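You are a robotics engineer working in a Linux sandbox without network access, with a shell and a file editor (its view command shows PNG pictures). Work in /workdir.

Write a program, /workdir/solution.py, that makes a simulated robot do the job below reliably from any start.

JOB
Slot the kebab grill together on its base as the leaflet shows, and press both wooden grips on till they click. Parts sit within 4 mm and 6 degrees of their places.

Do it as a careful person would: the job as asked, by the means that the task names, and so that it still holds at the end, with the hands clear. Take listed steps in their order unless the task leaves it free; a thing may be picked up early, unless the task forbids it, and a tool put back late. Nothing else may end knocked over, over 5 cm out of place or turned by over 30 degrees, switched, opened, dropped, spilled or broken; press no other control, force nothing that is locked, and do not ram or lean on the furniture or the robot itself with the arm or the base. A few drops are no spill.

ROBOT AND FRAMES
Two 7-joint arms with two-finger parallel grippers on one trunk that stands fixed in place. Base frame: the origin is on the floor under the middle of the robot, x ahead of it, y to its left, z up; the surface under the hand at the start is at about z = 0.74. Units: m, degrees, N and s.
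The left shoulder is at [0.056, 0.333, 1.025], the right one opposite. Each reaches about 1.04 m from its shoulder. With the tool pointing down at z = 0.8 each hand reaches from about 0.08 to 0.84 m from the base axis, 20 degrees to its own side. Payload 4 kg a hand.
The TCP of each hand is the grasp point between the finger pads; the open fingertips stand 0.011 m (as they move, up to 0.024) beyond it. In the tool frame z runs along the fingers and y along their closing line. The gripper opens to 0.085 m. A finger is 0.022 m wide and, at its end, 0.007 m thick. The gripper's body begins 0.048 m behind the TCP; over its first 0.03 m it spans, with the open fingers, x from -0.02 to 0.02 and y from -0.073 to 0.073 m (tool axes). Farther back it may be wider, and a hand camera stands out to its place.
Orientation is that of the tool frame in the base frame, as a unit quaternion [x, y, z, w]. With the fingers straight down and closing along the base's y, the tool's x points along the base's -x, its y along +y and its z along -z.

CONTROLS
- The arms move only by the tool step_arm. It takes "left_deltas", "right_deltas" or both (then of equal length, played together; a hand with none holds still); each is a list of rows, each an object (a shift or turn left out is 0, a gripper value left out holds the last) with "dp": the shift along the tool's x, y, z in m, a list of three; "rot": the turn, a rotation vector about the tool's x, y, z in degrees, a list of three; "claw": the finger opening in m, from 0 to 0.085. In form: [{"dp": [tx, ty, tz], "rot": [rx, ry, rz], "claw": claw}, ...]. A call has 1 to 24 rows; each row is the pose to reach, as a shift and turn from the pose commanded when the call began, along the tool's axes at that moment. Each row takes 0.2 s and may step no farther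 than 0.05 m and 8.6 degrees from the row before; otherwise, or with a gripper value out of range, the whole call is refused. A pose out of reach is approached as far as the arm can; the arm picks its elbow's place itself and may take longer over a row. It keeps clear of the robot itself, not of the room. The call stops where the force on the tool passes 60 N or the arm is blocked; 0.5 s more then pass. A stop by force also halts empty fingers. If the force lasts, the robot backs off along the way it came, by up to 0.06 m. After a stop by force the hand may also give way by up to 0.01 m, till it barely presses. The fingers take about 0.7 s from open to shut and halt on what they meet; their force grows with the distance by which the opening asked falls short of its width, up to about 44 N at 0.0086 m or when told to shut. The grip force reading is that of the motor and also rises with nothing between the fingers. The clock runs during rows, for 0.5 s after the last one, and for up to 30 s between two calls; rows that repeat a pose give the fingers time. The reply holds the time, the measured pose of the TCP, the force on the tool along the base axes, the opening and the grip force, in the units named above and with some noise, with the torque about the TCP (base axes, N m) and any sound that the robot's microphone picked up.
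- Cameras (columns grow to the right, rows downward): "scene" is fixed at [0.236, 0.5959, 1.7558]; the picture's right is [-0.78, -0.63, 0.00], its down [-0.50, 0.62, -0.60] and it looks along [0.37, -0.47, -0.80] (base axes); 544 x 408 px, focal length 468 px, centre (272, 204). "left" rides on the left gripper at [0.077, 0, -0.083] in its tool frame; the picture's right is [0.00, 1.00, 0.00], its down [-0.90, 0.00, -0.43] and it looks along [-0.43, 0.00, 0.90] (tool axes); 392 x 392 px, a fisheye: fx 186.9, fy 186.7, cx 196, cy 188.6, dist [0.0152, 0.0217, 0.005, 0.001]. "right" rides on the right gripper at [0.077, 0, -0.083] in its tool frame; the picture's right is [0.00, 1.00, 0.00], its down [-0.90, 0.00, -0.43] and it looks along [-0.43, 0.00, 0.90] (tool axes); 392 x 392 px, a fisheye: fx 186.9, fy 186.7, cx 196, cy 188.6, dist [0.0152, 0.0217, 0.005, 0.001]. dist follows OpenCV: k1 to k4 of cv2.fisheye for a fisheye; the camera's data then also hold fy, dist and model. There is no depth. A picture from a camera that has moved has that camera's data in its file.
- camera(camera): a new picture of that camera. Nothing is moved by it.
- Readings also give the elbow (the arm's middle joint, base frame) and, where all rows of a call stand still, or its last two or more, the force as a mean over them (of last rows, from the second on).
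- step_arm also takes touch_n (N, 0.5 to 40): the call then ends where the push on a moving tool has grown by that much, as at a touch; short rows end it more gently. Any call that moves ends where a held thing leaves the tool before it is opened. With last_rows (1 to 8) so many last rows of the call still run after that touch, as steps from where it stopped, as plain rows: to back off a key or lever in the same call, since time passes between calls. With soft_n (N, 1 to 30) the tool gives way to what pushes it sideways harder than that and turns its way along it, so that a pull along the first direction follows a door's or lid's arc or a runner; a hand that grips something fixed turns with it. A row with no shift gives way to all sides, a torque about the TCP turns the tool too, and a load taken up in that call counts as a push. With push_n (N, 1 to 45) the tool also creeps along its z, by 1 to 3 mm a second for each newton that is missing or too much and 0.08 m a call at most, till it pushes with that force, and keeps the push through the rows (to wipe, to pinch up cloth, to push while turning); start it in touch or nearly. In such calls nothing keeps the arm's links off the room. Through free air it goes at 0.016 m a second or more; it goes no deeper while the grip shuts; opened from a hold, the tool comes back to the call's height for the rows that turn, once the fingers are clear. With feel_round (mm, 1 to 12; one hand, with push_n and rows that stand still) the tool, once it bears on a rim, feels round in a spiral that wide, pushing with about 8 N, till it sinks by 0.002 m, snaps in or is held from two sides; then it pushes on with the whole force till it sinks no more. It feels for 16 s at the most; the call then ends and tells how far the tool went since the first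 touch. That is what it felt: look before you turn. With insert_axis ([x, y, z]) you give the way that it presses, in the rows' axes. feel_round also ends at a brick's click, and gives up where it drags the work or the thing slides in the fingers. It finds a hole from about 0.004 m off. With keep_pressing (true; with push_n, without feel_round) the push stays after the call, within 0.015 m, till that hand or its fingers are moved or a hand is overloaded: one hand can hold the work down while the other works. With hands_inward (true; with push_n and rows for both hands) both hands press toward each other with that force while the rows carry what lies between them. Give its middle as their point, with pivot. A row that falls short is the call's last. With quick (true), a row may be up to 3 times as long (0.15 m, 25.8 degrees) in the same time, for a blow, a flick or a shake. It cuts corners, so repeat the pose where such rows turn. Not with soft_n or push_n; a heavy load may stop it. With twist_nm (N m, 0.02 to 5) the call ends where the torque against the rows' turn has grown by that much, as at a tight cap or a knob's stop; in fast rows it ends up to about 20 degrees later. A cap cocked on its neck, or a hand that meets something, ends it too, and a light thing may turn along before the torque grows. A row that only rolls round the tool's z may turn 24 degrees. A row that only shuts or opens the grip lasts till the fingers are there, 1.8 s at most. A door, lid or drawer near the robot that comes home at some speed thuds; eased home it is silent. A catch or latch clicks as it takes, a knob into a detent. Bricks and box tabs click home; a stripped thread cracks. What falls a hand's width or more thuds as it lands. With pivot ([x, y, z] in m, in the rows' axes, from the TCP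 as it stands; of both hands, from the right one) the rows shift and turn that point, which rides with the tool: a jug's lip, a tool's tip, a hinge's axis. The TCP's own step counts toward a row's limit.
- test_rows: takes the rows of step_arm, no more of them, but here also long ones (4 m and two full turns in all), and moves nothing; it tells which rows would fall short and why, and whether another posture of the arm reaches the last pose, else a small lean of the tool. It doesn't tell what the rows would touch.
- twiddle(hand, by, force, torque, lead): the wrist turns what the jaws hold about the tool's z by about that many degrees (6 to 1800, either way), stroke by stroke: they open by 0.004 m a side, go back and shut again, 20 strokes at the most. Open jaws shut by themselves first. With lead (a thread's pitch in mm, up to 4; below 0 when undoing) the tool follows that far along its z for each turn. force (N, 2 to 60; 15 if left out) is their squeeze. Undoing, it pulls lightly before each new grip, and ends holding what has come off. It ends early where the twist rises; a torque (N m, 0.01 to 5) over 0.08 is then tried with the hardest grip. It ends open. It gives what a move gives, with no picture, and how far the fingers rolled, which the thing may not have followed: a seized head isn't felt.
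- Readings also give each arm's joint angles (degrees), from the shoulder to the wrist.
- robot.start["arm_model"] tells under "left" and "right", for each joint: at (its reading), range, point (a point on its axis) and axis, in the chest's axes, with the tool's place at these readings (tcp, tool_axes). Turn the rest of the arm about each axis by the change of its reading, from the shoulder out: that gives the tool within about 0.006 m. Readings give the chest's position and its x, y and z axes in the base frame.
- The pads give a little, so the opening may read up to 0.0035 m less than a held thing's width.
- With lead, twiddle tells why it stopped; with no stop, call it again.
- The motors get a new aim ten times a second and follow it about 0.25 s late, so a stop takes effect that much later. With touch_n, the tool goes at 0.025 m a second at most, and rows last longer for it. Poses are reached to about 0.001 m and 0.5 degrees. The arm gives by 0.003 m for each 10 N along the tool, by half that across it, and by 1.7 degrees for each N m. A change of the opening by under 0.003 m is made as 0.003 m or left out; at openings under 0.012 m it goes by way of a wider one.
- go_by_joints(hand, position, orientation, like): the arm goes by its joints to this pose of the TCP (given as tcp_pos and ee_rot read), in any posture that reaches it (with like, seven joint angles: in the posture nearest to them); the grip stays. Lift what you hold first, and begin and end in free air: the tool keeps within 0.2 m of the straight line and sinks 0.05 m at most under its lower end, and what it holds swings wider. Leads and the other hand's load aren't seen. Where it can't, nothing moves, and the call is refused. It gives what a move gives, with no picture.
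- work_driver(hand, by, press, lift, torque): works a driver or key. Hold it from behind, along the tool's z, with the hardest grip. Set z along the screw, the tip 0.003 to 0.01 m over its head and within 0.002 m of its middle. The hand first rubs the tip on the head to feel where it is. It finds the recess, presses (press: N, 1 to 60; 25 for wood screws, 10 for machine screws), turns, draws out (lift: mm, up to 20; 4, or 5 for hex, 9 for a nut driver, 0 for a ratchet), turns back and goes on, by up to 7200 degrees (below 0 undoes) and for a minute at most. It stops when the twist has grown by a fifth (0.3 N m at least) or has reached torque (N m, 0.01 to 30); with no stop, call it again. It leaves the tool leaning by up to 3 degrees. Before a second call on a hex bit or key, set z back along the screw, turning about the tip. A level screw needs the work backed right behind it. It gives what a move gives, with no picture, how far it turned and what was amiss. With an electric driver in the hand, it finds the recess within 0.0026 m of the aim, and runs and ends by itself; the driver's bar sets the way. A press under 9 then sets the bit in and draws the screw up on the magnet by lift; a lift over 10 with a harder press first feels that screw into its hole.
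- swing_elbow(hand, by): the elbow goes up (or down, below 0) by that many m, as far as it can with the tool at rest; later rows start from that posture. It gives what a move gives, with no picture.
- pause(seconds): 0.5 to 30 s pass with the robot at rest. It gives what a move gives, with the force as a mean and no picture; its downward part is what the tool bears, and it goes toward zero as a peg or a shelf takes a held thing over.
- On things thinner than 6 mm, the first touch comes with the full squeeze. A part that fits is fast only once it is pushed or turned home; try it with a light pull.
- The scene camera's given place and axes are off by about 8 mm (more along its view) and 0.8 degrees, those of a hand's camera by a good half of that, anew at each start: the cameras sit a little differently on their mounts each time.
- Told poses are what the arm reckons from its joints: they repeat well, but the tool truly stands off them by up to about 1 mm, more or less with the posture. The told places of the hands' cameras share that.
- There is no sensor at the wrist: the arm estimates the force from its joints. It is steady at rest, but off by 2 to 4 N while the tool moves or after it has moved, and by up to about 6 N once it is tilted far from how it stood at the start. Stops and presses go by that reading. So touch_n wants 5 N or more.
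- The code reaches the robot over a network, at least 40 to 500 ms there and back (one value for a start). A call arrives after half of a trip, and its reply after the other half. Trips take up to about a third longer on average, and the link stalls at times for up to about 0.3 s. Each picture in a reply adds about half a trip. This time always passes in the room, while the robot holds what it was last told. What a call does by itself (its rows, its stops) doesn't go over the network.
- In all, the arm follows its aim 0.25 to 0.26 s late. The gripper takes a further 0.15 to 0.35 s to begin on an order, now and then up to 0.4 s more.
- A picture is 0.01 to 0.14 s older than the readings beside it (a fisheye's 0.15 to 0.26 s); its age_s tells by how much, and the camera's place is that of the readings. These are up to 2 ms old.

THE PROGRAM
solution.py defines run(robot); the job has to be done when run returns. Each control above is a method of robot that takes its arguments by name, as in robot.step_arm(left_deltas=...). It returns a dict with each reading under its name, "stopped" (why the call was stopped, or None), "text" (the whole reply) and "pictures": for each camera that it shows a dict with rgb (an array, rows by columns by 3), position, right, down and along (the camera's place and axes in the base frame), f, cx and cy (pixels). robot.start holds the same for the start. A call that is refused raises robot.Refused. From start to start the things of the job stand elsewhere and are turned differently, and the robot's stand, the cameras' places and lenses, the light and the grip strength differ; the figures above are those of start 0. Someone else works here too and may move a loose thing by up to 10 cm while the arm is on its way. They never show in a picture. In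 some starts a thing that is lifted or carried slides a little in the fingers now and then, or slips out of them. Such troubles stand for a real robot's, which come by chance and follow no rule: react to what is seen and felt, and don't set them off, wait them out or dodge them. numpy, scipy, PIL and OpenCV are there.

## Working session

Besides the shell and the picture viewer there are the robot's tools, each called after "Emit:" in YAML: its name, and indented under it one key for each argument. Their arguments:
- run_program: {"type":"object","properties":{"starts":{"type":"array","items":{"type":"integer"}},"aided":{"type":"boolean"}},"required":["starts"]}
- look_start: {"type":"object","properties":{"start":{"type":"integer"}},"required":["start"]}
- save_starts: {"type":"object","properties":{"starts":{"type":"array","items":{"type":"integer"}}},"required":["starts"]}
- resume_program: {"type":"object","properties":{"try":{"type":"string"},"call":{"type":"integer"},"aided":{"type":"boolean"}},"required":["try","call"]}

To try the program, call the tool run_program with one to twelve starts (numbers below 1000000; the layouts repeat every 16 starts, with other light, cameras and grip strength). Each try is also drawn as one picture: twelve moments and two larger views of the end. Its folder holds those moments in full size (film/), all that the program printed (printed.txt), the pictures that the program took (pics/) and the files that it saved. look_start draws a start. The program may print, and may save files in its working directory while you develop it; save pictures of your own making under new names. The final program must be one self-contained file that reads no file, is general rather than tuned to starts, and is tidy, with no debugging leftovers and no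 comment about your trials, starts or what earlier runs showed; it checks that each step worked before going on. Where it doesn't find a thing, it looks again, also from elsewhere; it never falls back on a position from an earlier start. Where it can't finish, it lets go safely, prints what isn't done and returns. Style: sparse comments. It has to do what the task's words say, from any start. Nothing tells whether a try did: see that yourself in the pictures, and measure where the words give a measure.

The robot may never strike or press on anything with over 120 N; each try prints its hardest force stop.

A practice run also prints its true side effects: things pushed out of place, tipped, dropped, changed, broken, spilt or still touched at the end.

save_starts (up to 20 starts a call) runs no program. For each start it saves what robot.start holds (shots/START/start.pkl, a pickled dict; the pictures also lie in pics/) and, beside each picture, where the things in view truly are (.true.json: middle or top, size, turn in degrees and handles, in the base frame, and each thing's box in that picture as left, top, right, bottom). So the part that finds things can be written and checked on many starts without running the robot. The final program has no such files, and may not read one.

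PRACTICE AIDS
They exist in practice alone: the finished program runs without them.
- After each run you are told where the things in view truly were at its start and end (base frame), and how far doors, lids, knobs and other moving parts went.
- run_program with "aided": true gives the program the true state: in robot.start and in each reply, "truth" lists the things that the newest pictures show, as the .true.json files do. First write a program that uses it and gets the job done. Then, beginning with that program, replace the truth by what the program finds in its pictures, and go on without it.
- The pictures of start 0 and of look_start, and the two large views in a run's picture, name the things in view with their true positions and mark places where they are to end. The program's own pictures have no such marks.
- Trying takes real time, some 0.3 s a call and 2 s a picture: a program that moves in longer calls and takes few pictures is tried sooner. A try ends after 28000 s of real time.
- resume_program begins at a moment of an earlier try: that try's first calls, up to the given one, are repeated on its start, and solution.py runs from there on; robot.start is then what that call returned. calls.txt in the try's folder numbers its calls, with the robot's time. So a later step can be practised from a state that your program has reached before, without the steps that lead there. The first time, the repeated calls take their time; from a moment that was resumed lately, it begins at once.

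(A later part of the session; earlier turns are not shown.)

```bash
cd /workdir && cat src/a_geom.py src/b_shapes.py src/c_sight.py
```

```text
"""Builds the slot-together kebab grill: end plates, side plates, charcoal plate, grid, grips."""
import collections
import contextlib
import functools
import itertools
import math

import cv2
import numpy as np
from numpy.linalg import norm
from scipy.spatial.transform import Rotation

TABLE = 0.74
X, Y, Z = np.eye(3)
MM = 0.001


def rv(v):
    return cv2.Rodrigues(np.radians(np.asarray(v, float)))[0]


def rz(deg):
    return rv(deg * Z)


def rotvec(R):
    return Rotation.from_matrix(R).as_rotvec(degrees=True)


def wrap(a, period=360.0):
    return (a + period / 2) % period - period / 2


def heading(v):
    return math.degrees(math.atan2(v[1], v[0]))


def angle(a, b):
    return math.degrees(math.atan2(norm(np.cross(a, b)), a @ b))


def at(p, z):
    return np.array([p[0], p[1], z])


def lattice(*axes):
    return np.stack(np.meshgrid(*axes, indexing='ij'), -1).reshape(-1, len(axes)).astype(float)


class Pose:
    def __init__(self, t=(0, 0, 0), R=np.eye(3)):
        self.t, self.R = np.array(t, float), np.array(R, float)

    def __mul__(self, other):
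        return Pose(self(other.t), self.R @ other.R)

    def __call__(self, points):
        return np.asarray(points) @ self.R.T + self.t

    def inv(self):
        return Pose(-self.R.T @ self.t, self.R.T)

    def shifted(self, d):
        return Pose(self.t + d, self.R)

    def near(self, other, shift, turn, level=False):
        d = (other.t - self.t)[:2 if level else 3]
        return norm(d) < shift and norm(rotvec(self.R.T @ other.R)) < turn

    @property
    def yaw(self):
        return heading(self.R[:, 0])

    @property
    def tilt(self):
        return angle(self.R[:, 2], Z)


def flat(x, y, z, yaw=0.0):
    return Pose([x, y, z], rz(yaw))


HALF_TURN = flat(0, 0, 0, 180)


# Shapes, in mm. Each part stands on z = 0 as it is fitted, and the fingers close along its y.

def mirrored(half):
    return list(half) + [(-u, v) for u, v in half[::-1]]


def rectangle(u0, u1, v0, v1):
    return [(u0, v0), (u1, v0), (u1, v1), (u0, v1)]


def circle(u, v, r, n=12):
    return [(u + r * math.cos(a), v + r * math.sin(a)) for a in np.arange(n) * 2 * math.pi / n]


class Prism:
    def __init__(self, outline, axis, lo, hi):
        self.outline, self.axis = np.array(outline, float) * MM, axis
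        self.lo, self.hi = lo * MM, hi * MM
        a, b = (np.insert(self.outline, axis, end, 1) for end in (self.lo, self.hi))
        u, v = self.outline.T
        d = np.roll(self.outline, -1, 0) - self.outline
        out = d[:, ::-1] * [1, -1] * np.sign(u @ np.roll(v, -1) - v @ np.roll(u, -1))
        side = np.insert(out / norm(out, axis=1, keepdims=True), axis, 0, 1)
        cap = np.tile(np.eye(3)[axis], (len(a), 1))
        # Each edge: its two ends and the normals of the two faces that meet in it.
        self.edges = np.concatenate([np.stack(e, 1) for e in (
            (a, np.roll(a, -1, 0), -cap, side), (b, np.roll(b, -1, 0), cap, side),
            (a, b, np.roll(side, 1, 0), side))])
        self.corners = np.concatenate([a, b])

    def blocks(self, eye, points):
        """Which of the sight lines from eye to points pass through the prism."""
        k, d = self.axis, points - eye
        with np.errstate(divide='ignore', invalid='ignore'):
            ta, tb = (self.lo - eye[k]) / d[:, k], (self.hi - eye[k]) / d[:, k]
            t0 = np.maximum(np.minimum(ta, tb), 0)
            t1 = np.minimum(np.maximum(ta, tb), 1 - 0.7 * MM / norm(d, axis=1))
            d = np.delete(d, k, 1)[:, None]
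            a = self.outline - np.delete(eye, k)
            e = np.roll(a, -1, 0) - a
            det = d[..., 0] * e[:, 1] - d[..., 1] * e[:, 0]
            t = (a[:, 0] * e[:, 1] - a[:, 1] * e[:, 0]) / det
            s = (a[:, 0] * d[..., 1] - a[:, 1] * d[..., 0]) / det
            beyond = (s >= 0) & (s < 1) & (t > t0[:, None])
            return (t0 < t1) & ((beyond.sum(1) % 2 == 1) | (beyond & (t < t1[:, None])).any(1))


def block(x0, x1, y0, y1, z0, z1):
    return Prism(rectangle(x0, x1, y0, y1), 2, z0, z1)


class Shape:
    """Prisms and wires give the outline, the solids hide what lies behind, and the boxes keep the hands off.
    colour is relative to the table's and shows at the spots; tolerance is its spread in log hues."""

    def __init__(self, name, prisms, colour=(), tolerance=(), spots=(), solids=None, boxes=None, wires=()):
        self.name, self.colour, self.tolerance = name, np.array(colour), np.array(tolerance)
        self.spots = np.array(spots) * MM
        wires = np.pad(np.reshape(wires, (-1, 2, 3)) * MM, ((0, 0), (0, 2), (0, 0)))  # edges without faces
        self.edges = np.concatenate([p.edges for p in prisms] + [wires])
        self.solids = prisms if solids is None else solids
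        self.boxes = [(p.corners.min(0), p.corners.max(0)) for p in boxes or self.solids or prisms]
        self.rim = np.concatenate([p.corners for p in boxes or prisms])
        self.lo, self.hi = self.rim.min(0), self.rim.max(0)
        self.middle = (self.lo + self.hi) / 2
        self.hull = lattice(*(np.linspace(a, b, int((b - a) / 0.02) + 2) for a, b in zip(self.lo, self.hi)))

    def distance(self, points):
        return np.min([norm(np.maximum(lo - points, points - hi).clip(0), axis=1) for lo, hi in self.boxes], 0)


WIRE = 3.5 * MM
BASE = Shape('base', [block(-149.7, 149.7, -89.4, 89.4, 6.5, 30)], (0.28, 0.3, 0.35), (0.6, 0.12, 0.12),
             lattice((-135, -60, 60, 135), (-30, 30), [20]), solids=[block(-149, 149, -89, 89, 6.5, 12)]
             + [block(-149.7, 149.7, y, y + 2.1, 6.5, 30) for y in (-89.4, 87.3)]
             + [block(x, x + 2.4, -89.4, 89.4, 6.5, 30) for x in (-149.7, 147.3)])
END = Shape('end plate', [Prism(mirrored([
    (36, 22), (42, 0), (86, 0), (86, 107), (79, 114), (71, 114), (67, 110), (67, 80), (63, 80), (63, 110),
    (59, 114), (45, 114), (36, 134), (25, 134), (25, 150)]), 1, -1.5, 1.5)], (0.24, 0.24, 0.27), (0.8, 0.14, 0.13),
    [*lattice((-76, 76), [0], (12, 55, 100)), *lattice((-45, 45), [0], (35, 102)), *lattice((-15, 15), [0], (65, 140))],
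    boxes=[block(-x, x, -1.5, 1.5, 0, z) for x, z in ((86, 114), (40, 134), (25, 150))])
SIDE = Shape('side plate', [Prism(mirrored([
    (109, 0), (112.8, 4), (112.8, 40), (117.2, 40), (117.2, 4), (121, 0), (133, 0), (140, 7), (140, 73),
    (133, 80)]), 1, -1.5, 1.5)], (0.58, 0.26, 0.23), (0.9, 0.36, 0.22),
    lattice((-129, -95, -35, 35, 95, 129), [0], (14, 45, 70)))
COAL = Shape('charcoal plate', [block(-111, 111, -60, 60, 0, 3)], (0.64, 0.64, 0.68), (0.5, 0.08, 0.07),
             lattice((-100, -45, 45, 100), (-50, 50), [3]),
             boxes=[block(-111, 111, -60, 60, 0, 3), block(-30, 30, -2, 2, 0, 42)])
GRID = Shape('wire grid', [Prism(circle(x, 32.5, 6.5), 1, -18, 18) for x in (-76.6, 76.6)], (0.46, 0.37, 0.35),
             (0.55, 0.15, 0.15), lattice((-77, 77), (-9, 9), [32.5]),
             boxes=[block(-80, 80, -108, 108, 0, 7)] + [block(x, x + 13, -25, 25, 0, 39) for x in (-83, 70)],
             wires=[lattice((-76, 76), [26.35 * k], [5.5]) for k in range(-4, 5)]
             + [lattice([x], (-106, 106), [1.9]) for x in (-56.5, 56.5)])
GRIP = Shape('wooden grip', [Prism(mirrored([(11, 0), (11, 22), (9.8, 24.8), (7, 26)]), 0, -37.5, 37.5)],
             (0.45, 0.33, 0.3), (0.6, 0.18, 0.17), lattice((-28, -10, 10, 28), [0], [13]))
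RACK = Shape('rack', [block(-76, 76, -112, 112, 0, 36)], solids=[])

# Places in the frame of the base, in the leaflet's order.
PLACES = {END: [flat(x * MM, 0, 12 * MM, 90) for x in (-115, 115)],
          SIDE: [flat(0, y * MM, 52 * MM) for y in (-65, 65)],
          COAL: [flat(0, 0, 55 * MM)],
          GRID: [flat(0, 0, 128.3 * MM, 90)],
          GRIP: [flat(x * MM, 0, 147 * MM, 90) for x in (-115, 115)]}


def fingertip(gap):
    """How far the fingertips stand beyond the TCP at this opening."""
    return math.sqrt(0.057 ** 2 - (gap / 2 - 0.0051) ** 2) - 0.032


def hand_hulls(gap):
    """The gripper as convex pieces in the tool frame."""
    h, tip = gap / 2 / MM, fingertip(gap) / MM
    pieces = [lattice((-20, 20), (-35, 35), (-48, -70)), lattice((-38, 38), (-42, 42), (-72, -160)),
              lattice((-46, 46), (-46, 46), (-160, -350))]
    for s in ([1, 1, 1], [1, -1, 1]):
        pieces.append(s * np.concatenate([lattice((-11, 11), (h, h + 8), [tip]),
                                          lattice((-13, 13), (h, h + 15), [tip - 45])]))
        pieces.append(s * np.concatenate([lattice((-20, 20), (h, h + 22), [tip - 42]),
                                          lattice((-20, 20), (5, 58 + 0.35 * h), (-60, -100))]))
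    return [p * MM for p in pieces] + [lattice((40, 105), (-22, 22), (-75, -125)) * MM]


@functools.lru_cache(None)
def hand_points(gap):
    mix = np.linspace(0, 1, 7)[:, None, None, None]
    return [np.unique((p[:, None] * mix + p * (1 - mix)).reshape(-1, 3).round(4), axis=0) for p in hand_hulls(gap)]


# Cameras and model fitting

CAMERA_AXES = np.array([[0, -0.9026, -0.4305], [1, 0, 0], [0, -0.4305, 0.9026]])
CAMERA = Pose([0.077, 0, -0.083], CAMERA_AXES / norm(CAMERA_AXES, axis=0))


class Link:
    """A pose that a fit may vary; slack is its spread along (mm) and about (degrees) its own axes."""

    def __init__(self, pose, slack=(0,) * 6):
        self.prior, self.pose = pose, pose
        self.sigma = np.array(slack, float) * [MM, MM, MM, 1, 1, 1]
        self.x = np.zeros(6)

    def renew(self, pose, slack=(0,) * 6):
        self.__init__(pose, slack)

    def set(self, x):
        self.x = x
        d = x * self.sigma
        self.pose = self.prior * Pose(d[:3], rv(d[3:]))


def frames(chain):
    return list(itertools.accumulate((link.pose for link in chain), Pose.__mul__))


class Body:
    def __init__(self, shape, *chain, tumbled=False):
        self.shape, self.chain, self.tumbled = shape, chain, tumbled
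        self.seen = self.matched = self.rating = 0

    @property
    def pose(self):
        return frames(self.chain)[-1]

    @property
    def score(self):
        return self.matched / (self.seen + 4)

    def distance(self, points):
        return self.shape.distance(self.pose.inv()(points))


def sample(image, uv):
    uv = np.asarray(uv, np.float32)
    return cv2.remap(image, uv[..., 0], uv[..., 1], cv2.INTER_LINEAR)


def nearest_peak(s, response, reach):
    peak = np.zeros(response.shape, bool)
    peak[:, 1:-1] = (response[:, 1:-1] >= response[:, :-2]) & (response[:, 1:-1] > response[:, 2:])
    k = np.argmax(response * peak * (abs(s) <= reach) * np.exp(-0.5 * (s / reach) ** 2), 1)
    i = np.arange(len(k))
    near = np.clip(k[:, None] + np.arange(-4, 5), 0, len(s) - 1)
    weight = np.maximum(response[i[:, None], near] - 0.75 * response[i, k][:, None], 0) + 1e-9
    return (weight * s[near]).sum(1) / weight.sum(1), response[i, k] * peak[i, k]


class View:
    """One picture of a hand camera. hands lists (tool pose, opening), the camera's own hand first."""

    def __init__(self, picture, mount, hands):
        self.lens = picture['f'], picture['fy'], picture['cx'] - 0.5, picture['cy'] - 0.5, picture['dist']
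        axes = np.stack([picture['right'], picture['down'], picture['along']], 1)
        told = Pose(picture['position'], Rotation.from_matrix(axes).as_matrix())
        self.tool = Link(told * CAMERA.inv(), (0.6, 0.6, 0.6, 0.12, 0.12, 0.12))
        self.chain = self.tool, mount
        rgb = np.asarray(picture['rgb'], np.float32)
        self.clear = self.unblocked(rgb.shape[:2], hands)
        self.image = cv2.GaussianBlur(rgb, (0, 0), 0.6)
        self.image /= self.table_colour()

    @property
    def pose(self):
        return frames(self.chain)[-1]

    def project(self, points):
        fx, fy, cx, cy, k = self.lens
        q = self.pose.inv()(points)
        r = np.hypot(q[..., 0], q[..., 1]) + 1e-12
        a = np.arctan2(r, q[..., 2])
        b = np.minimum(a, 1.4) ** 2
        scale = a * (1 + b * (k[0] + b * (k[1] + b * (k[2] + b * k[3])))) / r
        return np.stack([fx * q[..., 0] * scale + cx, fy * q[..., 1] * scale + cy], -1)

    def cover(self, mask, points, value):
        points = points[self.pose.inv()(points)[..., 2] > 0.005]
        if len(points) > 2:
            cv2.fillConvexPoly(mask, cv2.convexHull(self.project(points).astype(np.int32)), value)

    def unblocked(self, size, hands):
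        mask = np.zeros(size, np.uint8)
        for n, (tool, gap) in enumerate(hands):
            for hull in hand_points(round(gap, 3))[:None if n else -1]:
                self.cover(mask, tool(hull), 1)
        rows, columns = np.indices(size)
        mask[np.hypot(columns - self.lens[2], rows - self.lens[3]) > 208] = 1
        mask[[0, -1]] = mask[:, [0, -1]] = 1
        return 1 - cv2.dilate(mask, np.ones((9, 9))).astype(np.float32)

    def shows(self, uv):
        return sample(self.clear, uv.reshape(1, -1, 2)).reshape(uv.shape[:-1]) > 0.99

    def table_colour(self):
        uv = self.project(lattice(np.arange(0.42, 0.85, 0.01), np.arange(-0.5, 0.5, 0.01), [TABLE]))
        colours = sample(self.image, uv[None])[0][self.shows(uv)]
        if len(colours) < 50:
            colours = self.image[self.clear > 0]
        light = colours.sum(1)
        return np.median(colours[light > 0.8 * np.percentile(light, 85)], 0)

    def hidden(self, points, bodies):
        out = np.zeros(len(points), bool)
        for body in bodies:
            back = body.pose.inv()
            eye, local = back(self.pose.t), back(points)
            for solid in body.shape.solids:
                out |= solid.blocks(eye, local)
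        return out

    def outline(self, body, bodies):
        """Points on the body's visible outline (its own frame), their pixels, outward normals and wire widths."""
        pose = body.pose
        a, b, n1, n2 = body.shape.edges.transpose(1, 0, 2)
        sight = a - pose.inv()(self.pose.t)
        rim, wire = ((sight * n1).sum(1) < 0) != ((sight * n2).sum(1) < 0), ~n1.any(1)
        pixels = np.minimum(norm(self.project(pose(a)) - self.project(pose(b)), axis=1), 400)
        count = np.diff(np.floor(np.cumsum(pixels * (rim / 3 + wire / 12))), prepend=0).astype(int)
        i = np.repeat(np.arange(len(a)), count)
        if not len(i):
            return [i] * 4
        part = (np.arange(len(i)) - (np.cumsum(count) - count)[i] + 1) / (count[i] + 1)
        points = a[i] + part[:, None] * (b - a)[i]
        uv = self.project(pose(points))
        along = self.project(pose(points + 1e-4 * (b - a)[i])) - uv
        normal = along[:, ::-1] * [1, -1] / (norm(along, axis=1, keepdims=True) + 1e-15)
        outward = self.project(pose(points + 1e-5 * (n1 + n2)[i])) - uv
        normal *= np.copysign(1, (outward * normal).sum(1))[:, None]
        width = wire[i] * WIRE * self.lens[0] / norm(pose(points) - self.pose.t, axis=1)
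        keep = self.shows(uv) & ~self.hidden(pose(points), bodies)
        return points[keep], uv[keep], normal[keep], width[keep]

    def profile(self, uv, normal, offsets):
        line, across = uv[:, None] + offsets[..., None] * normal[:, None], (normal[:, ::-1] * [1, -1])[:, None]
        return sum(sample(self.image, line + k * across) for k in (-1, 0, 1)) / 3

    def find_edges(self, uv, normal, reach, colour):
        """Along each normal: offset, strength and full contrast of the step from colour to the background."""
        s = np.arange(-reach - 1, reach + 3.01, 0.25)
        profile = self.profile(uv, normal, s)
        contrast = profile[:, -3:].mean(1) - colour
        size = norm(contrast, axis=1)
        step = ((profile[:, 6:] - profile[:, :-6]) * contrast[:, None]).sum(2) / (size[:, None] + 1e-6)
        offset, strength = nearest_peak(s[3:-3], step, reach)
        bleed = 0.25 * contrast.mean(1) / (contrast + 2 * colour).mean(1)  # light spreads into the dark side
        return offset + bleed, strength, size

    def find_wires(self, uv, normal, reach, width):
        """The same for thin lines, which may be lighter or darker than what lies on both sides."""
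        s, width = np.arange(-reach - 1, reach + 1.01, 0.25), width[:, None]
        left, right = (self.profile(uv, normal, s + k * (width / 2 + 1.5)) for k in (-1, 1))
        inside = [self.profile(uv, normal, s + k * width) - (left + right) / 2 for k in (-0.3, 0, 0.3)]
        ridge = norm(inside, axis=3).mean(0) - norm(left - right, axis=2) / 2
        return *nearest_peak(s, ridge, reach), np.ones(len(uv))


def fit(views, bodies, others=(), reaches=(6, 4, 2.5, 2)):
    """Moves all links of the views and bodies till the outlines lie on the pictures' edges."""
    links = [k for k in dict.fromkeys(k for o in (*views, *bodies) for k in o.chain) if k.sigma.any()]
    column = {k: slice(6 * i, 6 * i + 6) for i, k in enumerate(links)}
    for reach in reaches:
        matches = []
        for body in bodies:
            body.seen = body.matched = 0
            for view in views:
                points, uv, normal, width = view.outline(body, [*bodies, *others])
                if len(points):
                    found = view.find_edges(uv, normal, reach, body.shape.colour)
                    if width.any():
                        found = np.where(width > 0, view.find_wires(uv, normal, reach, width), found)
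                    offset, strength, contrast = found
                    ok = (strength > 0.045) & (contrast > 0.15)
                    body.seen += (contrast > 0.15).sum()
                    body.matched += (ok & (abs(offset) < 1)).sum()
                    matches.append((view, body, points[ok], (uv + offset[:, None] * normal)[ok], normal[ok],
                                    np.minimum(strength[ok] / 0.2, 1)))
        for _ in range(3):
            H, g = np.eye(6 * len(links)), np.concatenate([k.x for k in links])
            for view, body, points, target, normal, weight in matches:
                P = body.pose(points)
                uv = view.project(P)
                error = ((uv - target) * normal).sum(1)
                slope = ((view.project(P + 1e-5 * np.eye(3)[:, None]) - uv) * normal).sum(2).T / 1e-5
                J = np.zeros((len(P), len(g)))
                for sign, chain in ((1, body.chain), (-1, view.chain)):
                    for link, frame in zip(chain, frames(chain)):
                        if link in column:
                            turn = np.radians(np.cross(P - frame.t, slope))
                            J[:, column[link]] += sign * np.hstack([slope @ frame.R, turn @ frame.R]) * link.sigma
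                w = weight / (1 + (error / max(reach / 5, 0.4)) ** 2) / 0.6 ** 2
                H += J.T @ (J * w[:, None])
                g += J.T @ (w * error)
            step = np.linalg.solve(H, g)
            for link in links:
                link.set(link.x - step[column[link]])
```

```bash
cd /workdir && cat src/d_search.py src/e_arm.py
```

```text
# Searching the pictures

CELL = 0.004


def hues(rgb):
    r, g, b = np.moveaxis(np.log(np.maximum(rgb, 0) + 0.02), -1, 0)
    return np.stack([g, r - g, b - g], -1)


def look_up(image, uv):
    u, v = np.moveaxis(np.clip(np.rint(uv), 0, len(image) - 1).astype(int), -1, 0)
    return image[v, u]


def likeness(hue, shape):
    return np.exp(-0.5 * (((hue - hues(shape.colour)) / shape.tolerance) ** 2).sum(-1))


class Tint:
    """Tells how well points show a part's colour, in those pieces of the views that no known body accounts for."""

    def __init__(self, views, shape, others):
        self.maps = []
        for view in views:
            hue, free = hues(view.image), view.clear.copy()
            like = likeness(hue, shape)
            for body in (body for body in others if body.shape.solids):
                aside = np.ones_like(free)
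                for solid in body.shape.solids:
                    view.cover(aside, body.pose(np.linspace(solid.edges[:, 0], solid.edges[:, 1], 5)), 0)
                free *= np.maximum(aside, like > likeness(hue, body.shape) + 0.4)
            self.maps.append((view, free * cv2.dilate(like, np.ones((3, 3))), free))

    def __call__(self, points):
        total, count = 0.06, 0.2
        for view, like, free in self.maps:
            uv = view.project(points)
            total, count = total + look_up(like, uv), count + look_up(free, uv)
        return total / count


def edge_match(views, shape, R, t, blur=2.5):
    """For many poses: how well the outline lies on steps of colour."""
    a, b, n1, n2 = shape.edges.transpose(1, 0, 2)
    length = norm(b - a, axis=1)
    count = (length / (norm(shape.hi - shape.lo) / 14)).round().astype(int)
    count = np.maximum(count, length > 0.012)
    i = np.repeat(np.arange(len(a)), count)
    part = (np.arange(len(i)) - (np.cumsum(count) - count)[i] + 0.5) / count[i]
    points, along, n1, n2 = a[i] + part[:, None] * (b - a)[i], (b - a)[i], n1[i], n2[i]
    total = seen = whole = 0
    for view in views:
        sight = points - np.einsum('nji,nj->ni', R, view.pose.t - t)[:, None]
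        n, m = np.nonzero(((sight * n1).sum(2) < 0) != ((sight * n2).sum(2) < 0))
        out = np.cross(along[m], sight[n, m])
        extent = norm(out, axis=1) / norm(sight[n, m], axis=1) ** 2 / count[i][m]
        out *= (np.sign((out * (n1 + n2)[m]).sum(1)) * norm(sight[n, m], axis=1) / norm(out, axis=1))[:, None]
        inner, outer = (view.project(np.einsum('nij,nj->ni', R[n], points[m] + out * k / view.lens[0]) + t[n])
                        for k in (-0.7 * blur, blur))
        clear = look_up(view.clear, outer) * look_up(view.clear, inner) * extent
        inner, outer = look_up(view.image, inner), look_up(view.image, outer)
        contrast = outer - shape.colour
        step = ((outer - inner) * contrast).sum(1) / (norm(contrast, axis=1) + 0.05)
        total = total + np.bincount(n, np.clip(step / (0.1 + 0.5 * norm(contrast, axis=1)), 0, 1) * clear, len(t))
        seen, whole = seen + np.bincount(n, clear, len(t)), whole + np.bincount(n, extent, len(t))
    return total / (np.maximum(seen, 0.6 * whole / len(views)) + 1e-9)


def resting(shape, tip=0, spin=0, floor=0):
    """The pose in which the part, turned about its x and y, has its lowest corner so many mm over the table."""
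    R = rv(tip * X) @ rv(spin * Y)
    return Pose(at(-R @ shape.middle, TABLE + floor * MM - (shape.rim @ R[2]).min()), R)


def loosen(body, shift, turn):
    """Lets the next fit move a body that far: over the table, or every way if it has tumbled."""
    pose = body.pose
    up = abs(pose.R[2]) > 0.7
    lean = 2 if body.shape in (END, SIDE) else 0.2
    slack = [shift] * 3 + [turn] * 3 if body.tumbled else [*np.where(up, 0.4, shift), *np.where(up, turn, lean)]
    body.chain[0].renew(pose, slack)
    return body


def likely_poses(tint, shape, rests, region):
    """Turns, places and colour matches of the poses at which the spots show the part's colour best."""
    size = norm(shape.hi - shape.lo)
    margin, stride = math.ceil(size / 2 / CELL), 1 + (size > 0.1)
    xs, ys = (np.arange(a - margin * CELL, b + margin * CELL, CELL) for a, b in region)
    layer = functools.cache(lambda k: tint(lattice(xs, ys, [k * CELL])).reshape(len(xs), -1).astype(np.float32))
    nx, ny = len(xs) - 2 * margin, len(ys) - 2 * margin
    places = lattice(xs[margin:margin + nx:stride], ys[margin:margin + ny:stride], [0])
    found = []
    for rest, yaw in itertools.product(rests, np.arange(0, 180, min(12, 1.4 / size))):
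        pose = flat(0, 0, 0, yaw) * rest
        cells = np.rint(pose(shape.spots) / CELL).astype(int) + [margin, margin, 0]
        match = sum(layer(k)[i:i + nx:stride, j:j + ny:stride] for i, j, k in cells).ravel() / len(cells)
        best = np.flatnonzero(match > 0.4)
        best = best[np.argsort(-match[best])[:max(600 // len(rests), 8)]]
        found.append((np.tile(pose.R, (len(best), 1, 1)), places[best] + pose.t, match[best]))
    R, t, match = map(np.concatenate, zip(*found))
    best = np.argsort(-match)[:20000]
    return R[best], t[best], match[best]


def search(views, shape, rests, region, others, tumbled=False):
    """The best fit of a part that rests in one of these ways, turned anyhow, within the spans of x and y."""
    def unoccupied(R, t):
        solid = [body for body in others if body.shape is not RACK or shape not in (END, SIDE)]
        return math.prod(body.distance(np.atleast_2d(t + R @ shape.spots.mean(0))) > 0 for body in solid)

    tint = Tint(views, shape, others)
    R, t, match = likely_poses(tint, shape, rests, region)
    if not len(t):
        return None
    quality = match ** 0.5 * unoccupied(R, t) * np.concatenate(
        [edge_match(views, shape, R[k:k + 2000], t[k:k + 2000]) for k in range(0, len(t), 2000)])
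    middles = t + R @ shape.middle
    bodies = []
    for _ in range(40 if tumbled else 6):
        k = np.argmax(quality)
        alike = abs((R * R[k]).sum(1)).min(1) > (0.99 if tumbled else 0.96)
        quality[alike & (norm(middles - middles[k], axis=1) < 0.012)] = 0
        body = loosen(Body(shape, Link(Pose(t[k], R[k])), tumbled=tumbled), 10, 6)
        refit(views, [body], others, reaches=(6, 6, 4, 4, 2.5, 2) if tumbled else (6, 4, 2.5, 2))
        in_view = body.seen / (sum(len(view.outline(body, [body])[0]) for view in views) + 1)
        body.rating = body.score * min(1, 0.3 + tint(body.pose(shape.spots)).mean() / 0.7) * min(1, 4 * in_view)
        if unoccupied(body.pose.R, body.pose.t):
            bodies.append(body)
    return max(bodies, key=lambda body: body.rating, default=None)


def refit(views, bodies, others=(), **options):
    """A fit that leaves the views' own links as they were."""
    links = {link: link.x for view in views for link in view.chain}
    fit(views, bodies, others, **options)
    for link, x in links.items():
        link.set(x)


# Arms

UPPER_ARM, FOREARM, WRIST = 0.4208, 0.3143, 0.3095
NEAREST, FARTHEST = 0.31, 0.724
CLEAR = 0.93


class Trouble(Exception):
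    """A step that did not go as it should."""


def aim(head, lean=0.0):
    """Tool axes: fingers down, the camera toward head and raised by lean."""
    return rz(head) @ rv(-lean * Y) @ np.diag([1.0, -1, -1])


def raised(pose, height):
    return Pose(at(pose.t, max(pose.t[2], height)), pose.R)


def swing_and_twist(R):
    axis = np.cross(-Z, R[:, 2])
    swing = axis / (norm(axis) + 1e-12) * angle(-Z, R[:, 2])
    return swing, heading((rv(-swing) @ R)[:, 0])


def corner(a, b, opposite):
    return math.degrees(math.acos(np.clip((a * a + b * b - opposite ** 2) / (2 * a * b), -1, 1)))


class Arm:
    def __init__(self, robot, readings, name):
        self.robot, self.readings, self.name = robot, readings, name
        self.shoulder = readings['chest position'] + at(readings['arm_model'][name]['point'][0], 0)
        self.side = np.sign(self.shoulder[1])
        self.home = Pose([0.3, 0.56 * self.side, 1.08], aim(30 * self.side))
        self.mount = Link(CAMERA, (4, 4, 5, 0.5, 0.5, 0.5))
        self.heard = ''

    def read(self, key):
        return np.array(self.readings[f'{self.name}_{key}'])

    @property
    def pose(self):
        return Pose(self.read('tcp_pos'), Rotation.from_quat(self.read('ee_rot')).as_matrix())

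    @property
    def gap(self):
        return float(self.read('finger_gap'))

    @property
    def push(self):
        return self.read('ft_force')[2]

    def stretch(self, tool):
        return tool.t - WRIST * tool.R[:, 2] - self.shoulder

    def posture(self, tool):
        """Joint angles for this pose with the elbow straight up."""
        w = self.stretch(tool)
        shoulder, elbow = angle(w, Z) - corner(UPPER_ARM, norm(w), FOREARM), 180 - corner(UPPER_ARM, FOREARM, norm(w))
        R = (rz(heading(w)) @ rv((shoulder + elbow) * Y)).T @ tool.R @ rz(180)
        roll = wrap(heading(R[:, 2]), 180)
        R = rz(-roll) @ R
        pitch = math.degrees(math.atan2(R[0, 2], R[2, 2]))
        turn = heading((rv(-pitch * Y) @ R)[:, 0])
        return np.array([-self.side * heading(w), shoulder, 0, elbow, self.side * roll, pitch, self.side * turn])

    def strain(self, *tools):
        """How hard the worst of these poses is to reach."""
        worst = 0.0
        for tool in tools:
            span = norm(self.stretch(tool))
            across = -self.side * tool.t[1]
            if not NEAREST < span < FARTHEST or across > 0.3:
                return math.inf
            pitch, turn = abs(self.posture(tool)[5:])
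            if pitch > 108 or turn > 160:
                return math.inf
            excess = np.array([span - 0.69, turn - 120, 15 - pitch, across - 0.1]) / [0.01, 20, 15, 0.1]
            worst = max(worst, excess.clip(0).sum())
        return worst

    def outline(self, tool):
        """Points along the middle of the hand, its camera and the forearm."""
        w = self.stretch(tool)
        elbow = self.shoulder + rz(heading(w)) @ rv(self.posture(tool)[1] * Y) @ Z * UPPER_ARM
        return np.concatenate([tool(lattice([0], [0], np.linspace(0, -WRIST, 9))), [tool(CAMERA.t)],
                               np.linspace(self.shoulder + w, elbow, 8)])

    def eased(self, tool):
        """The pose, tilted about the TCP as far as the arm needs to reach it."""
        out = tool.t - self.shoulder
        span, bend = norm(self.stretch(tool)), angle(out, tool.R[:, 2])
        if NEAREST <= span <= FARTHEST:
            return tool
        axis = np.cross(out, tool.R[:, 2])
        wanted = corner(norm(out), WRIST, np.clip(span, NEAREST, FARTHEST))
        return Pose(tool.t, rv(axis / norm(axis) * (wanted - bend)) @ tool.R)

    def call(self, control, **arguments):
        reply = getattr(self.robot, control)(**arguments)
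        self.readings.update(reply)
        self.heard += ' '.join(line for line in reply['text'].splitlines() if 'heard' in line)
        if 'left the tool' in reply['text']:
            raise Trouble('the part slipped out of the fingers')
        return reply['stopped']

    def path(self, start, goal, step):
        (swing0, twist0), (swing1, twist1) = swing_and_twist(start.R), swing_and_twist(goal.R)
        turn = wrap(twist1 - twist0)
        a, b = self.posture(self.eased(start)), self.posture(self.eased(goal))
        if abs(turn) > 10:
            wanted = self.side * (a[6] - b[6] + a[0] - b[0])
            turn += 360 * round((wanted - turn) / 360)
        n = math.ceil(max(norm(goal.t - start.t) / step, (abs(turn) + norm(swing1 - swing0)) / 6.5, 1e-9))
        return [Pose(start.t + (goal.t - start.t) * k, rv(swing0 + (swing1 - swing0) * k) @ aim(twist0 + turn * k))
                for k in np.arange(1, n + 1) / n]

    def follow(self, poses, claw=None, **options):
        """Runs through the poses; tells whether the last one was reached."""
        start = self.pose
        for k in range(0, len(poses), 24):
            rows = [{'dp': d.t.tolist(), 'rot': rotvec(d.R).tolist()} for d in (start.inv() * p for p in poses[k:k + 24])]
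            if claw is not None:
                rows[0]['claw'] = claw
            stopped = self.call('step_arm', **{f'{self.name}_deltas': rows}, **options)
            start = poses[k:k + 24][-1]
            if stopped or not start.near(self.pose, 0.015, 5):
                return False
        return True

    def move(self, *goals, step=0.04, **options):
        poses = [self.pose]
        for goal in goals:
            poses += self.path(poses[-1], goal, step)
        return self.follow([self.eased(p) for p in poses[1:] + poses[-1:]], **options)

    def go(self, *goals, exact=False, **options):
        if not self.move(*goals, **options):
            raise Trouble(f'the {self.name} arm was held up: {self.readings["stopped"]}')
        for _ in range(3 * exact):
            if self.eased(goals[-1]).near(self.pose, 0.0005, 0.25):
                break
            self.go(goals[-1])

    def cross(self, goal, height, exact=False, **options):
        """Up to this height, across and down to the goal."""
        if not self.pose.near(goal, 0.012, 10, level=True):
            over = raised(goal, height)
            if not self.move(raised(self.pose, height), over, **options):
                if self.readings['stopped']:
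                    raise Trouble(f'the {self.name} arm met something on its way')
                self.jump(goal, max(height, CLEAR) + 0.07)
                self.go(over, **options)
        self.go(goal, exact=exact, **options)

    def jump(self, goal, height):
        """Goes by the joints to over the goal, into the posture that all moves reckon with."""
        self.move(raised(self.pose, height))
        over = self.eased(raised(goal, height))
        with contextlib.suppress(self.robot.Refused):
            self.call('go_by_joints', hand=self.name, position=over.t.tolist(), like=self.posture(over).tolist(),
                      orientation=Rotation.from_matrix(over.R).as_quat().tolist())

    def travel(self, goal, claw=None):
        """Takes the empty hand to the goal, over everything that stands on the table."""
        askew = abs(self.read('joint angles') - self.posture(self.eased(self.pose))).max() > 70
        if askew or not self.pose.near(goal, 0.2, 45, level=True):
            self.jump(goal, CLEAR + 0.08)
        self.cross(goal, CLEAR + 0.04, claw=claw, exact=True)

    def park(self):
        if not self.pose.near(self.home, 0.01, 5):
            self.jump(self.home, CLEAR + 0.08)
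            self.cross(self.home, CLEAR + 0.04)

    def shift(self, d):
        self.go(self.pose.shifted(d), step=0.004)

    def sink(self, goal):
        """Down to the goal in small steps, or till something bears the hand."""
        self.shift(-2 * MM * Z)
        free = self.push
        for height in np.arange(goal.t[2], self.pose.t[2] - MM, 3 * MM)[::-1]:
            self.go(raised(goal, height))
            if self.push - free > 3.5:
                break

    def claw(self, opening):
        self.call('step_arm', **{f'{self.name}_deltas': [{'claw': opening}]})
```

```bash
cd /workdir && cat src/f_bench.py src/h_job.py
```

```text
# What is where

AREA = (0.26, 0.92), (-0.6, 0.6)
STATIONS = (0.56, 0.27, 1.08, 0, 20), (0.5, 0.22, 1.0, 100, 5), (0.45, 0.06, 1.0, 10, 25), (0.62, 0.18, 1.0, -130, 0)
RESTS = {BASE: [resting(BASE, floor=6.5)], COAL: [resting(COAL)], SIDE: [resting(SIDE, floor=12)],
         END: [resting(END, floor=12)], GRIP: [resting(GRIP, 90)], GRID: [resting(GRID)]}
# How a fallen part may lie: turns about its x and y, and heights in mm.
TUMBLES = {END: (range(-90, 91, 10), (0, -8, 8, -16, 16, -24, 24, 90, -90), (0, 14, 28, 42)),
           SIDE: (range(-90, 91, 10), (0, -8, 8, -16, 16, -24, 24), (0, 14, 28, 42, 52)),
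           COAL: (range(-30, 31, 10), range(-24, 25, 8), (0, 14, 28, 55, 80, 105, 130)),
           GRID: (range(-60, 61, 12), range(-60, 61, 10), range(0, 150, 10)),
           GRIP: ((90, 60, 120), range(-30, 31, 15), (0, 6, 14, 26, 40, 58, 122, 135, 148))}
# How far a fitted part can be off its place: mm along and degrees about its own axes.
PLAY = {END: (0.8, 0.4, 0.2, 1.5, 0.1, 0.2), SIDE: (0.6, 0.5, 0.3, 0.5, 0.15, 0.3), COAL: (1.5, 2, 0.4, 0.5, 0.5, 1),
        GRID: (3, 3, 0.5, 0.5, 0.5, 1.5), GRIP: (1, 2, 1, 2, 1, 0.5)}
BRACED = 0.5, 0.2, 0.2, 0.2, 0.1, 0.2
TURNS = Pose(), HALF_TURN


def fixed(shape, pose):
    return Body(shape, Link(pose))


def centre(body):
    return body.pose(body.shape.middle)


def around(point, distance):
    return [(k - distance, k + distance) for k in point[:2]]


def room(points, bodies):
    return min([body.distance(points).min() for body in bodies] + [1.0])


def hand_room(tool, gap, bodies):
    points = tool(np.concatenate(hand_points(round(gap, 3))))
    return room(points, bodies) if points[:, 2].min() > TABLE - 0.001 else 0.0


def footing(part):
    """The frame in which a part's holds are given; for a grip, that of the face on which it lies."""
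    if part.shape is not GRIP:
        return part.pose
    if not part.tumbled:
        return flat(*centre(part)[:2], TABLE, part.pose.yaw)
    R = max((part.pose.R @ rv(roll * X) for roll in (0, 90, 180, 270)), key=lambda R: R[2, 2])
    return Pose(centre(part) + R[:, 2] * ((part.pose(GRIP.rim) - centre(part)) @ R[:, 2]).min(), R)


def darkness(views, pose, line, across):
    """The evidence, for or against, of a dark line on a grip in the views that face it."""
    total = 0.0
    for view in views:
        sight = pose.inv()(view.pose.t) - line.mean(0)
        facing = np.cross(X, across) @ sight / norm(sight)
        uv = view.project(pose(line + np.arange(-3.5, 3.6, 0.5)[:, None, None] * MM * across))
        if facing > 0.3 and view.shows(uv).all():
            light = np.median(np.log(sample(view.image, uv).sum(2) + 0.05), 1)
            dip = (np.minimum(light[:5], light[10:]) - light[5:10]).max()
            total += (min(dip, 0.3) - 0.08) * min(1, 0.15 * facing / norm(sight)) ** 2
    return total


def rolled_right(views, grip, others):
    """Of the four ways a grip can rest on a long face, the one that shows its seam and slot where they are."""
    x = np.arange(-22, 23, 4) * MM
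    lines = [(lattice(x, [0.011], [0.016]), -Z), (lattice(x, [-0.011], [0.016]), Z), (lattice(x, [0], [0]), -Y)]
    bodies = []
    for roll in (0, 90, 180, 270):
        pose = footing(grip) * resting(GRIP, roll).shifted(-TABLE * Z)
        body = loosen(Body(GRIP, Link(pose), tumbled=grip.tumbled), 3, 2)
        refit(views, [body], others)
        body.rating = (0.3 * body.score + sum(darkness(views, body.pose, *line) for line in lines)
                       + 0.03 * grip.pose.near(pose, 0.01, 20))
        bodies.append(body)
    return max(bodies, key=lambda body: body.rating)


class Bench:
    """The two arms and what their cameras know of the table."""

    def __init__(self, robot):
        readings = dict(robot.start)
        self.robot = robot
        self.arms = [Arm(robot, readings, name) for name in ('left', 'right')]
        self.base, self.fitted, self.loose, self.unclicked = None, {}, [], []
        self.furniture, self.doubtful, self.ground = [], [], None

    def other(self, arm):
        return self.arms[arm is self.arms[0]]

    @property
    def grill(self):
        return [self.base, *self.fitted.values()]

    def besides(self, *bodies):
        return [body for body in (*self.grill, *self.loose, *self.furniture) if body and body not in bodies]

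    def vacant(self, shape):
        return [place for place in PLACES[shape] if place not in self.fitted]

    def lying(self, shape):
        return [part for part in self.loose if part.shape is shape]

    def enter(self, shape, place):
        self.fitted[place] = Body(shape, self.base.chain[0], Link(place, PLAY[shape]))
        for socket in PLACES[END] * (shape is SIDE):
            self.fitted[socket].chain[1].renew(socket, BRACED)
        return self.fitted[place]

    def look(self, arm):
        picture = self.robot.camera(camera=arm.name)['pictures'][arm.name]
        return View(picture, arm.mount, [(a.pose, a.gap) for a in (arm, self.other(arm))])

    def tour(self, number):
        """Pictures of the whole table, each time from other spots."""
        views, aside = [], 0.06 * (number > 0) * rz(140 * number) @ X
        for arm in self.arms:
            self.other(arm).park()
            for x, y, z, head, lean in STATIONS:
                arm.travel(Pose(aside + [x, y * arm.side, z], aim(head * arm.side, lean)), claw=0.0)
                views.append(self.look(arm))
        self.arms[-1].park()
        return views

    def find(self, shape, views, others, region=AREA):
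        part = search(views, shape, RESTS[shape], region, others)
        return part if part and part.rating > 0.55 else None

    def find_fallen(self, shape, views, region):
        part = self.find(shape, views, self.besides())
        if part and part.rating > 0.8:
            return part
        rests = [resting(shape, *way) for way in itertools.product(*TUMBLES[shape])]
        fallen = search(views, shape, rests, region, self.besides(), tumbled=True)
        return fallen if fallen and fallen.rating > (part.rating + 0.08 if part else 0.55) else part

    def gather(self, views, *shapes):
        for shape in shapes:
            part = self.find(shape, views, self.besides())
            if not part:
                raise Trouble(f'the {shape.name} is not to be seen')
            self.loose.append(part)

    def survey(self, views):
        """Finds the base and all parts as they are laid out, and corrects the cameras' mounts."""
        self.base, self.loose, self.furniture = self.find(BASE, views, []), [], []
        if not self.base:
            raise Trouble('the base is not to be seen')
        fit(views, [self.base], reaches=(10, 7, 5, 3, 2))
        self.gather(views, SIDE, SIDE, END, END)
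        middle = np.mean([centre(plate) for plate in self.loose], 0)
        self.furniture = [fixed(RACK, flat(*middle[:2], TABLE, self.loose[0].pose.yaw))]
        self.gather(views, GRID, COAL, GRIP, GRIP)
        for _ in range(2):
            fit(views, [self.base, *self.loose], reaches=(10, 7, 5, 4, 3, 2))
        for arm in self.arms:
            arm.mount.renew(arm.mount.pose)
        corners = np.concatenate([body.pose(body.shape.rim) for body in self.besides()])
        self.ground = cv2.convexHull(corners[:, :2].astype(np.float32))

    def review(self, views, region):
        """Keeps the parts that are still where they were and searches for the others."""
        self.locate(self.base, views)
        self.fitted = {place: part for place, part in self.fitted.items() if part.score > 0.3 or part.seen < 40}
        self.loose = [part for part in self.loose if part not in self.doubtful and self.track(part, views) > 0.55]
        for shape in PLACES:
            for _ in range(len(self.vacant(shape)) - len(self.lying(shape))):
                part = self.find_fallen(shape, views, region)
                if not part:
                    break
                homes = [place for place in self.vacant(shape) for turn in TURNS
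                         if part.pose.near(self.base.pose * place * turn, 0.003, 3)]
                if homes:
                    self.enter(shape, homes[0])
                    self.unclicked += homes[:shape is GRIP]
                else:
                    self.loose.append(part)
                    self.doubtful.append(part)

    def track(self, part, views, held=()):
        """Refits a part near its known pose and tells how well it matches there."""
        loosen(part, 4, 2)
        bodies = self.grill if part is self.base else [part]
        refit(views, bodies, [*self.besides(*bodies), *held])
        return part.score

    def locate(self, part, views):
        """Corrects a part's pose; if it has been moved, finds it round about."""
        score = self.track(part, views)
        if score < 0.7:
            others = self.besides(*self.grill) if part is self.base else self.besides(part)
            found = self.find(part.shape, views, others, around(centre(part), 0.15))
            if found and found.rating > score + 0.15:
                turn = HALF_TURN if part is self.base and found.pose.R[:, 0] @ part.pose.R[:, 0] < 0 else Pose()
                part.chain[0].renew(found.pose * turn)
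                part.tumbled = False
                self.track(part, views)
            elif score < 0.45:
                raise Trouble(f'the {part.shape.name} is not where it was')
# The job

RIM_HOLDS = [hold for spot in [(x, y, 42, 0) for x in range(-80, 81, 20) for y in (-88.4, 88.4)]
             + [(x, y, 42, 90) for x in (-148.5, 148.5) for y in (-20, 0, 20)]
             for hold in holds(*spot, (0, 15, 30, 45), 3, 24)]
HANDLE_HOLDS = [hold for x in (-76.6, 76.6) for hold in holds(x, 0, 40, 90, (0, 15, 30, 45), 13, 35)]
ROLL_HOLDS = holds(0, 0, 0, 90, [-25], 76, 85)


def grip_holds(grip):
    """All holds that serve to move a grip about, also where it lies close to something."""
    width = 26 if 45 < grip.pose.tilt < 135 else 22
    return (holds(0, 0, 27, 0, range(0, 51, 10), width, 46) + holds(0, 0, 0, 90, range(-30, 46, 15), 76, 85, 3)
            + [hold for x in (-24, 24) for hold in holds(x, 0, 27, 0, range(-45, 46, 15), width, 40, 3)])


class Job(Hands):
    def spots(self, grip, obstacles):
        """Free poses for a grip on the table as it is rolled now: roomy, near and well away from the edge first."""
        found = []
        for point in lattice(np.arange(0.3, 0.72, 0.025), np.arange(-0.5, 0.35, 0.025)):
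            depth = cv2.pointPolygonTest(self.ground, tuple(point), True)
            clear = room(at(point, TABLE + 0.02)[None], obstacles)
            if depth > 0.02 and clear > 0.03:
                found.append((0.3 * norm(point - centre(grip)[:2]) - 3 * min(clear, 0.12) - min(depth, 0.12), *point))
        for (_, x, y), yaw in itertools.product(sorted(found), range(0, 360, 30)):
            pose = flat(x, y, TABLE, yaw) * footing(grip).inv() * grip.pose
            if room(pose(GRIP.hull), obstacles) > 0.018:
                yield fixed(GRIP, pose)

    def setting(self, grip, wanted, obstacles):
        """A way to move a grip to a spot that is as wanted, else to one that both arms reach."""
        def shared(spot):
            return len({way.arm for way in self.ways(spot, grip_holds(spot)[:6], obstacles) if way.cost < 1.5}) == 2

        ways = sorted(self.ways(grip, grip_holds(grip)), key=lambda way: way.cost)[:6]
        for test in (wanted, shared) if ways else ():
            for spot in self.spots(grip, obstacles):
                able = [way for way in ways if way.arm.strain(way.tool(spot.pose)) < 1.5]
                for way in able if able and test(spot) else ():
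                    if hand_room(way.tool(spot.pose), way.opening, self.besides(grip)) > 0.008:
                        way.goal = spot.pose
                        return way
        return None

    def rolling(self, grip, obstacles, limit=2.0):
        """A way to take a grip by its ends and give it a quarter turn toward upright."""
        options = []
        for way in () if grip.tumbled else self.ways(grip, ROLL_HOLDS, obstacles):
            forward = rz(way.tool().yaw) @ X
            R = rv(90 * np.cross(forward, Z)) @ grip.pose.R
            way.goal = Pose(at(centre(grip) - R @ GRIP.middle, TABLE - (GRIP.rim @ R[2]).min()), R)
            tools = way.tool(), way.tool(way.goal), way.tool(way.goal).shifted(0.04 * Z)
            cost = way.arm.strain(*tools)
            if (forward @ grip.pose.R[:, 2] > -0.5 and cost < limit
                    and min(hand_room(tool, way.opening, obstacles) for tool in tools) > 0.03):
                options.append((cost + way.cost, way))
        return options and cheapest(options)[1]

    def headroom(self, way, goal):
        """The lowest height at which hand and grip pass everything on their way."""
        arm, obstacles = way.arm, self.besides(way.part)
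        for height in np.arange(max(arm.pose.t[2], goal.t[2]) + 0.03, CLEAR + 0.05, 0.015):
            tools = map(arm.eased, arm.path(raised(arm.pose, height), raised(goal, height), 0.02))
            if all(min(hand_room(tool, way.width, obstacles), room((tool * way.held)(GRIP.hull), obstacles)) > 0.018
                   for tool in tools):
                return height
        return None

    def relay(self, way):
        """Puts a grip down again at the way's goal."""
        if self.take(way):
            arm, goal = way.arm, way.tool(way.goal)
            self.carry(way, goal.shifted(0.02 * Z), self.headroom(way, goal))
            arm.sink(goal)
            self.release(way, way.opening)
            self.loose.append(fixed(GRIP, way.goal))
            arm.go(arm.pose.shifted(0.04 * Z), step=0.02)

    def advance_grip(self):
        """Fits a grip that stands upright in reach, or else brings one a step nearer to that."""
        def fitting(grip):
            options = [(*self.fitting(self.ways(grip, obstacles=obstacles), self.base.pose * place), place)
                       for place in self.vacant(GRIP)]
            return cheapest(option for option in options if option[0] < 7)

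        for grip in sorted(self.lying(GRIP)[::-1], key=lambda grip: grip.pose.tilt > 45):
            obstacles = self.besides(grip)
            if grip.pose.tilt > 45:
                way = self.rolling(grip, obstacles) or self.setting(
                    grip, lambda spot: self.rolling(spot, obstacles, 0.8), obstacles)
            elif option := fitting(grip):
                return self.install(option[1], option[3])
            else:
                way = self.setting(grip, fitting, obstacles)
            if way:
                return self.relay(way)
        raise Trouble('no grip is in reach')

    def worst_strain(self, base, ways):
        """The strain of the hardest step that is left, were the base at this pose."""
        worst = 0.0
        for shape, parts in ways.items():
            table = [[self.fitting(part, base * place)[0] for place in self.vacant(shape)] for part in parts]
            worst = max(worst, min(max((row[k] for k, row in enumerate(rows)), default=0)
                                   for rows in itertools.permutations(table)))
            if worst == math.inf:
                break
        return worst

    def nearer(self, part, strain, obstacles):
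        """If the strain is too much where a part lies, the nearest free pose at which it is not."""
        options = [(strain(part.pose) - 0.7, None)]
        for d in sorted(lattice(np.arange(-0.2, 0.021, 0.01), np.arange(-0.1, 0.101, 0.01), [0]), key=norm):
            if options[-1][0] < 2.2 + 10 * norm(d):
                break
            goal = part.pose.shifted(d)
            if norm(d) > 0.015 and room(goal(part.shape.hull), obstacles) > 0.012:
                options.append((strain(goal) + 10 * norm(d), goal))
        return (cheapest(options) or [None, None])[1]

    def base_goal(self):
        ways = {shape: [list(self.ways(part, obstacles=[])) for part in self.lying(shape)] for shape in (END, SIDE, COAL)}
        for shape, choice in (GRID, WIRE_HOLDS), (GRIP, HANDLING[GRIP].holds):
            anywhere = [Way(hold.cost, self.arms[1], fixed(shape, Pose()), hold.tool, hold) for hold in choice]
            ways[shape] = [anywhere] * len(PLACES[shape])
        for part in itertools.chain(*ways.values()):
            least = min((way.cost for way in part), default=0)
            for way in part:
                way.cost = 0.5 * (way.cost - least)
        obstacles = [body for body in self.besides(*self.grill) if body.shape is not GRIP]
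        return self.nearer(self.base, lambda pose: self.worst_strain(pose, ways), obstacles)

    def grid_goal(self, grid):
        def strain(pose):
            return min((way.cost for way in self.ways(fixed(GRID, pose), WIRE_HOLDS, [])), default=math.inf)

        return grid.pose.t[2] < TABLE + 0.005 and grid.pose.tilt < 3 and self.nearer(grid, strain, self.besides(grid))

    def drag(self, part, goal, choice):
        """Slides a part over the table, pinching it where the pull passes near its middle."""
        pull = at(goal.t - part.pose.t, 0)
        options = []
        for way in self.ways(part, choice):
            lever = way.tool()(0.012 * Z) - centre(part)
            options.append((way.cost + way.arm.strain(way.tool(goal)) + 60 * abs(np.cross(lever, pull)[2]) / norm(pull)
                            + (lever @ pull < 0), way))
        if not cheapest(options):
            raise Trouble(f'the {part.shape.name} is out of reach')
        way = cheapest(options)[1]
        if self.take(way):
            way.origin = None
            try:
                way.arm.go(way.arm.pose.shifted(pull), step=0.008)
            finally:
                self.release(way, way.opening)
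            part.chain[0].renew(part.pose.shifted(pull))
            way.arm.travel(self.lookout(way))
            self.locate(part, [self.look(way.arm)])

    def make_room(self):
        """One step toward having the base in reach and no grip in its way; true once that is so."""
        goal = self.base_goal()
        swept = [fixed(BASE, Pose(t, self.base.pose.R))
                 for t in np.linspace(self.base.pose.t, (goal or self.base.pose).t, 4)]
        built = [fixed(shape, swept[-1].pose * place) for shape in PLACES for place in PLACES[shape]]

        def clear(grip):
            ways = self.ways(grip, grip_holds(grip), [swept[-1], *built, *self.furniture])
            return room(grip.pose(GRIP.hull), swept) > (0.015 if goal else 0) and any(way.cost < 2.5 for way in ways)

        for grip in self.lying(GRIP):
            way = not clear(grip) and self.setting(grip, clear, swept + built + self.besides(grip))
            if way:
                return self.relay(way)
        return not goal or self.drag(self.base, goal, RIM_HOLDS)

    def step(self):
        """Does the next thing that the leaflet calls for, or what has to come before it."""
        if self.unclicked:
            return self.click(self.unclicked[0])
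        shape = next(shape for shape in PLACES if self.vacant(shape))
        if not self.lying(shape):
            raise Trouble(f'the {shape.name} is not to be seen')
        if not self.fitted and not self.make_room():
            return None
        if shape is GRIP:
            return self.advance_grip()
        if shape is GRID and (goal := self.grid_goal(*self.lying(GRID))):
            return self.drag(*self.lying(GRID), goal, HANDLE_HOLDS)
        table = {(part, place): self.fitting(self.ways(part), self.base.pose * place)
                 for part in self.lying(shape) for place in self.vacant(shape)}
        options = [(cost - 9 * part.tumbled + sum(min(table[key][0], 20) for key in table if not {part, place} & {*key}),
                    way, place) for (part, place), (cost, way, _) in table.items()]
        if not cheapest(options):
            raise Trouble(f'the {shape.name} is out of reach')
        return self.install(*cheapest(options)[1:])

    def undone(self):
        return ([f'{shape.name} not fitted' for shape in PLACES for _ in self.vacant(shape)]
                + ['wooden grip not clicked home'] * len(self.unclicked))

    def work(self, attempt, setbacks):
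        views = self.tour(attempt)
        if self.ground is None:
            self.survey(views)
        else:
            self.review(views, around(self.spot, 0.09 + 0.05 * setbacks) if self.spot is not None else AREA)
        idle = 0
        while left := self.undone():
            self.step()
            idle = idle + 1 if self.undone() == left else 0
            if idle > 12:
                raise Trouble('the work makes no headway')


def run(robot):
    job, setbacks = Job(robot), 0
    for attempt in itertools.count():
        left = job.undone()
        try:
            job.work(attempt, setbacks)
        except (Trouble, robot.Refused) as trouble:
            print(f'Setback: {trouble}')
        finally:
            job.let_go()
        setbacks = setbacks + 1 if job.undone() == left else 1
        if not job.undone() or setbacks > 5:
            break
    print('Not done: ' + ', '.join(job.undone()) if job.undone() else 'The grill is put together.')
```

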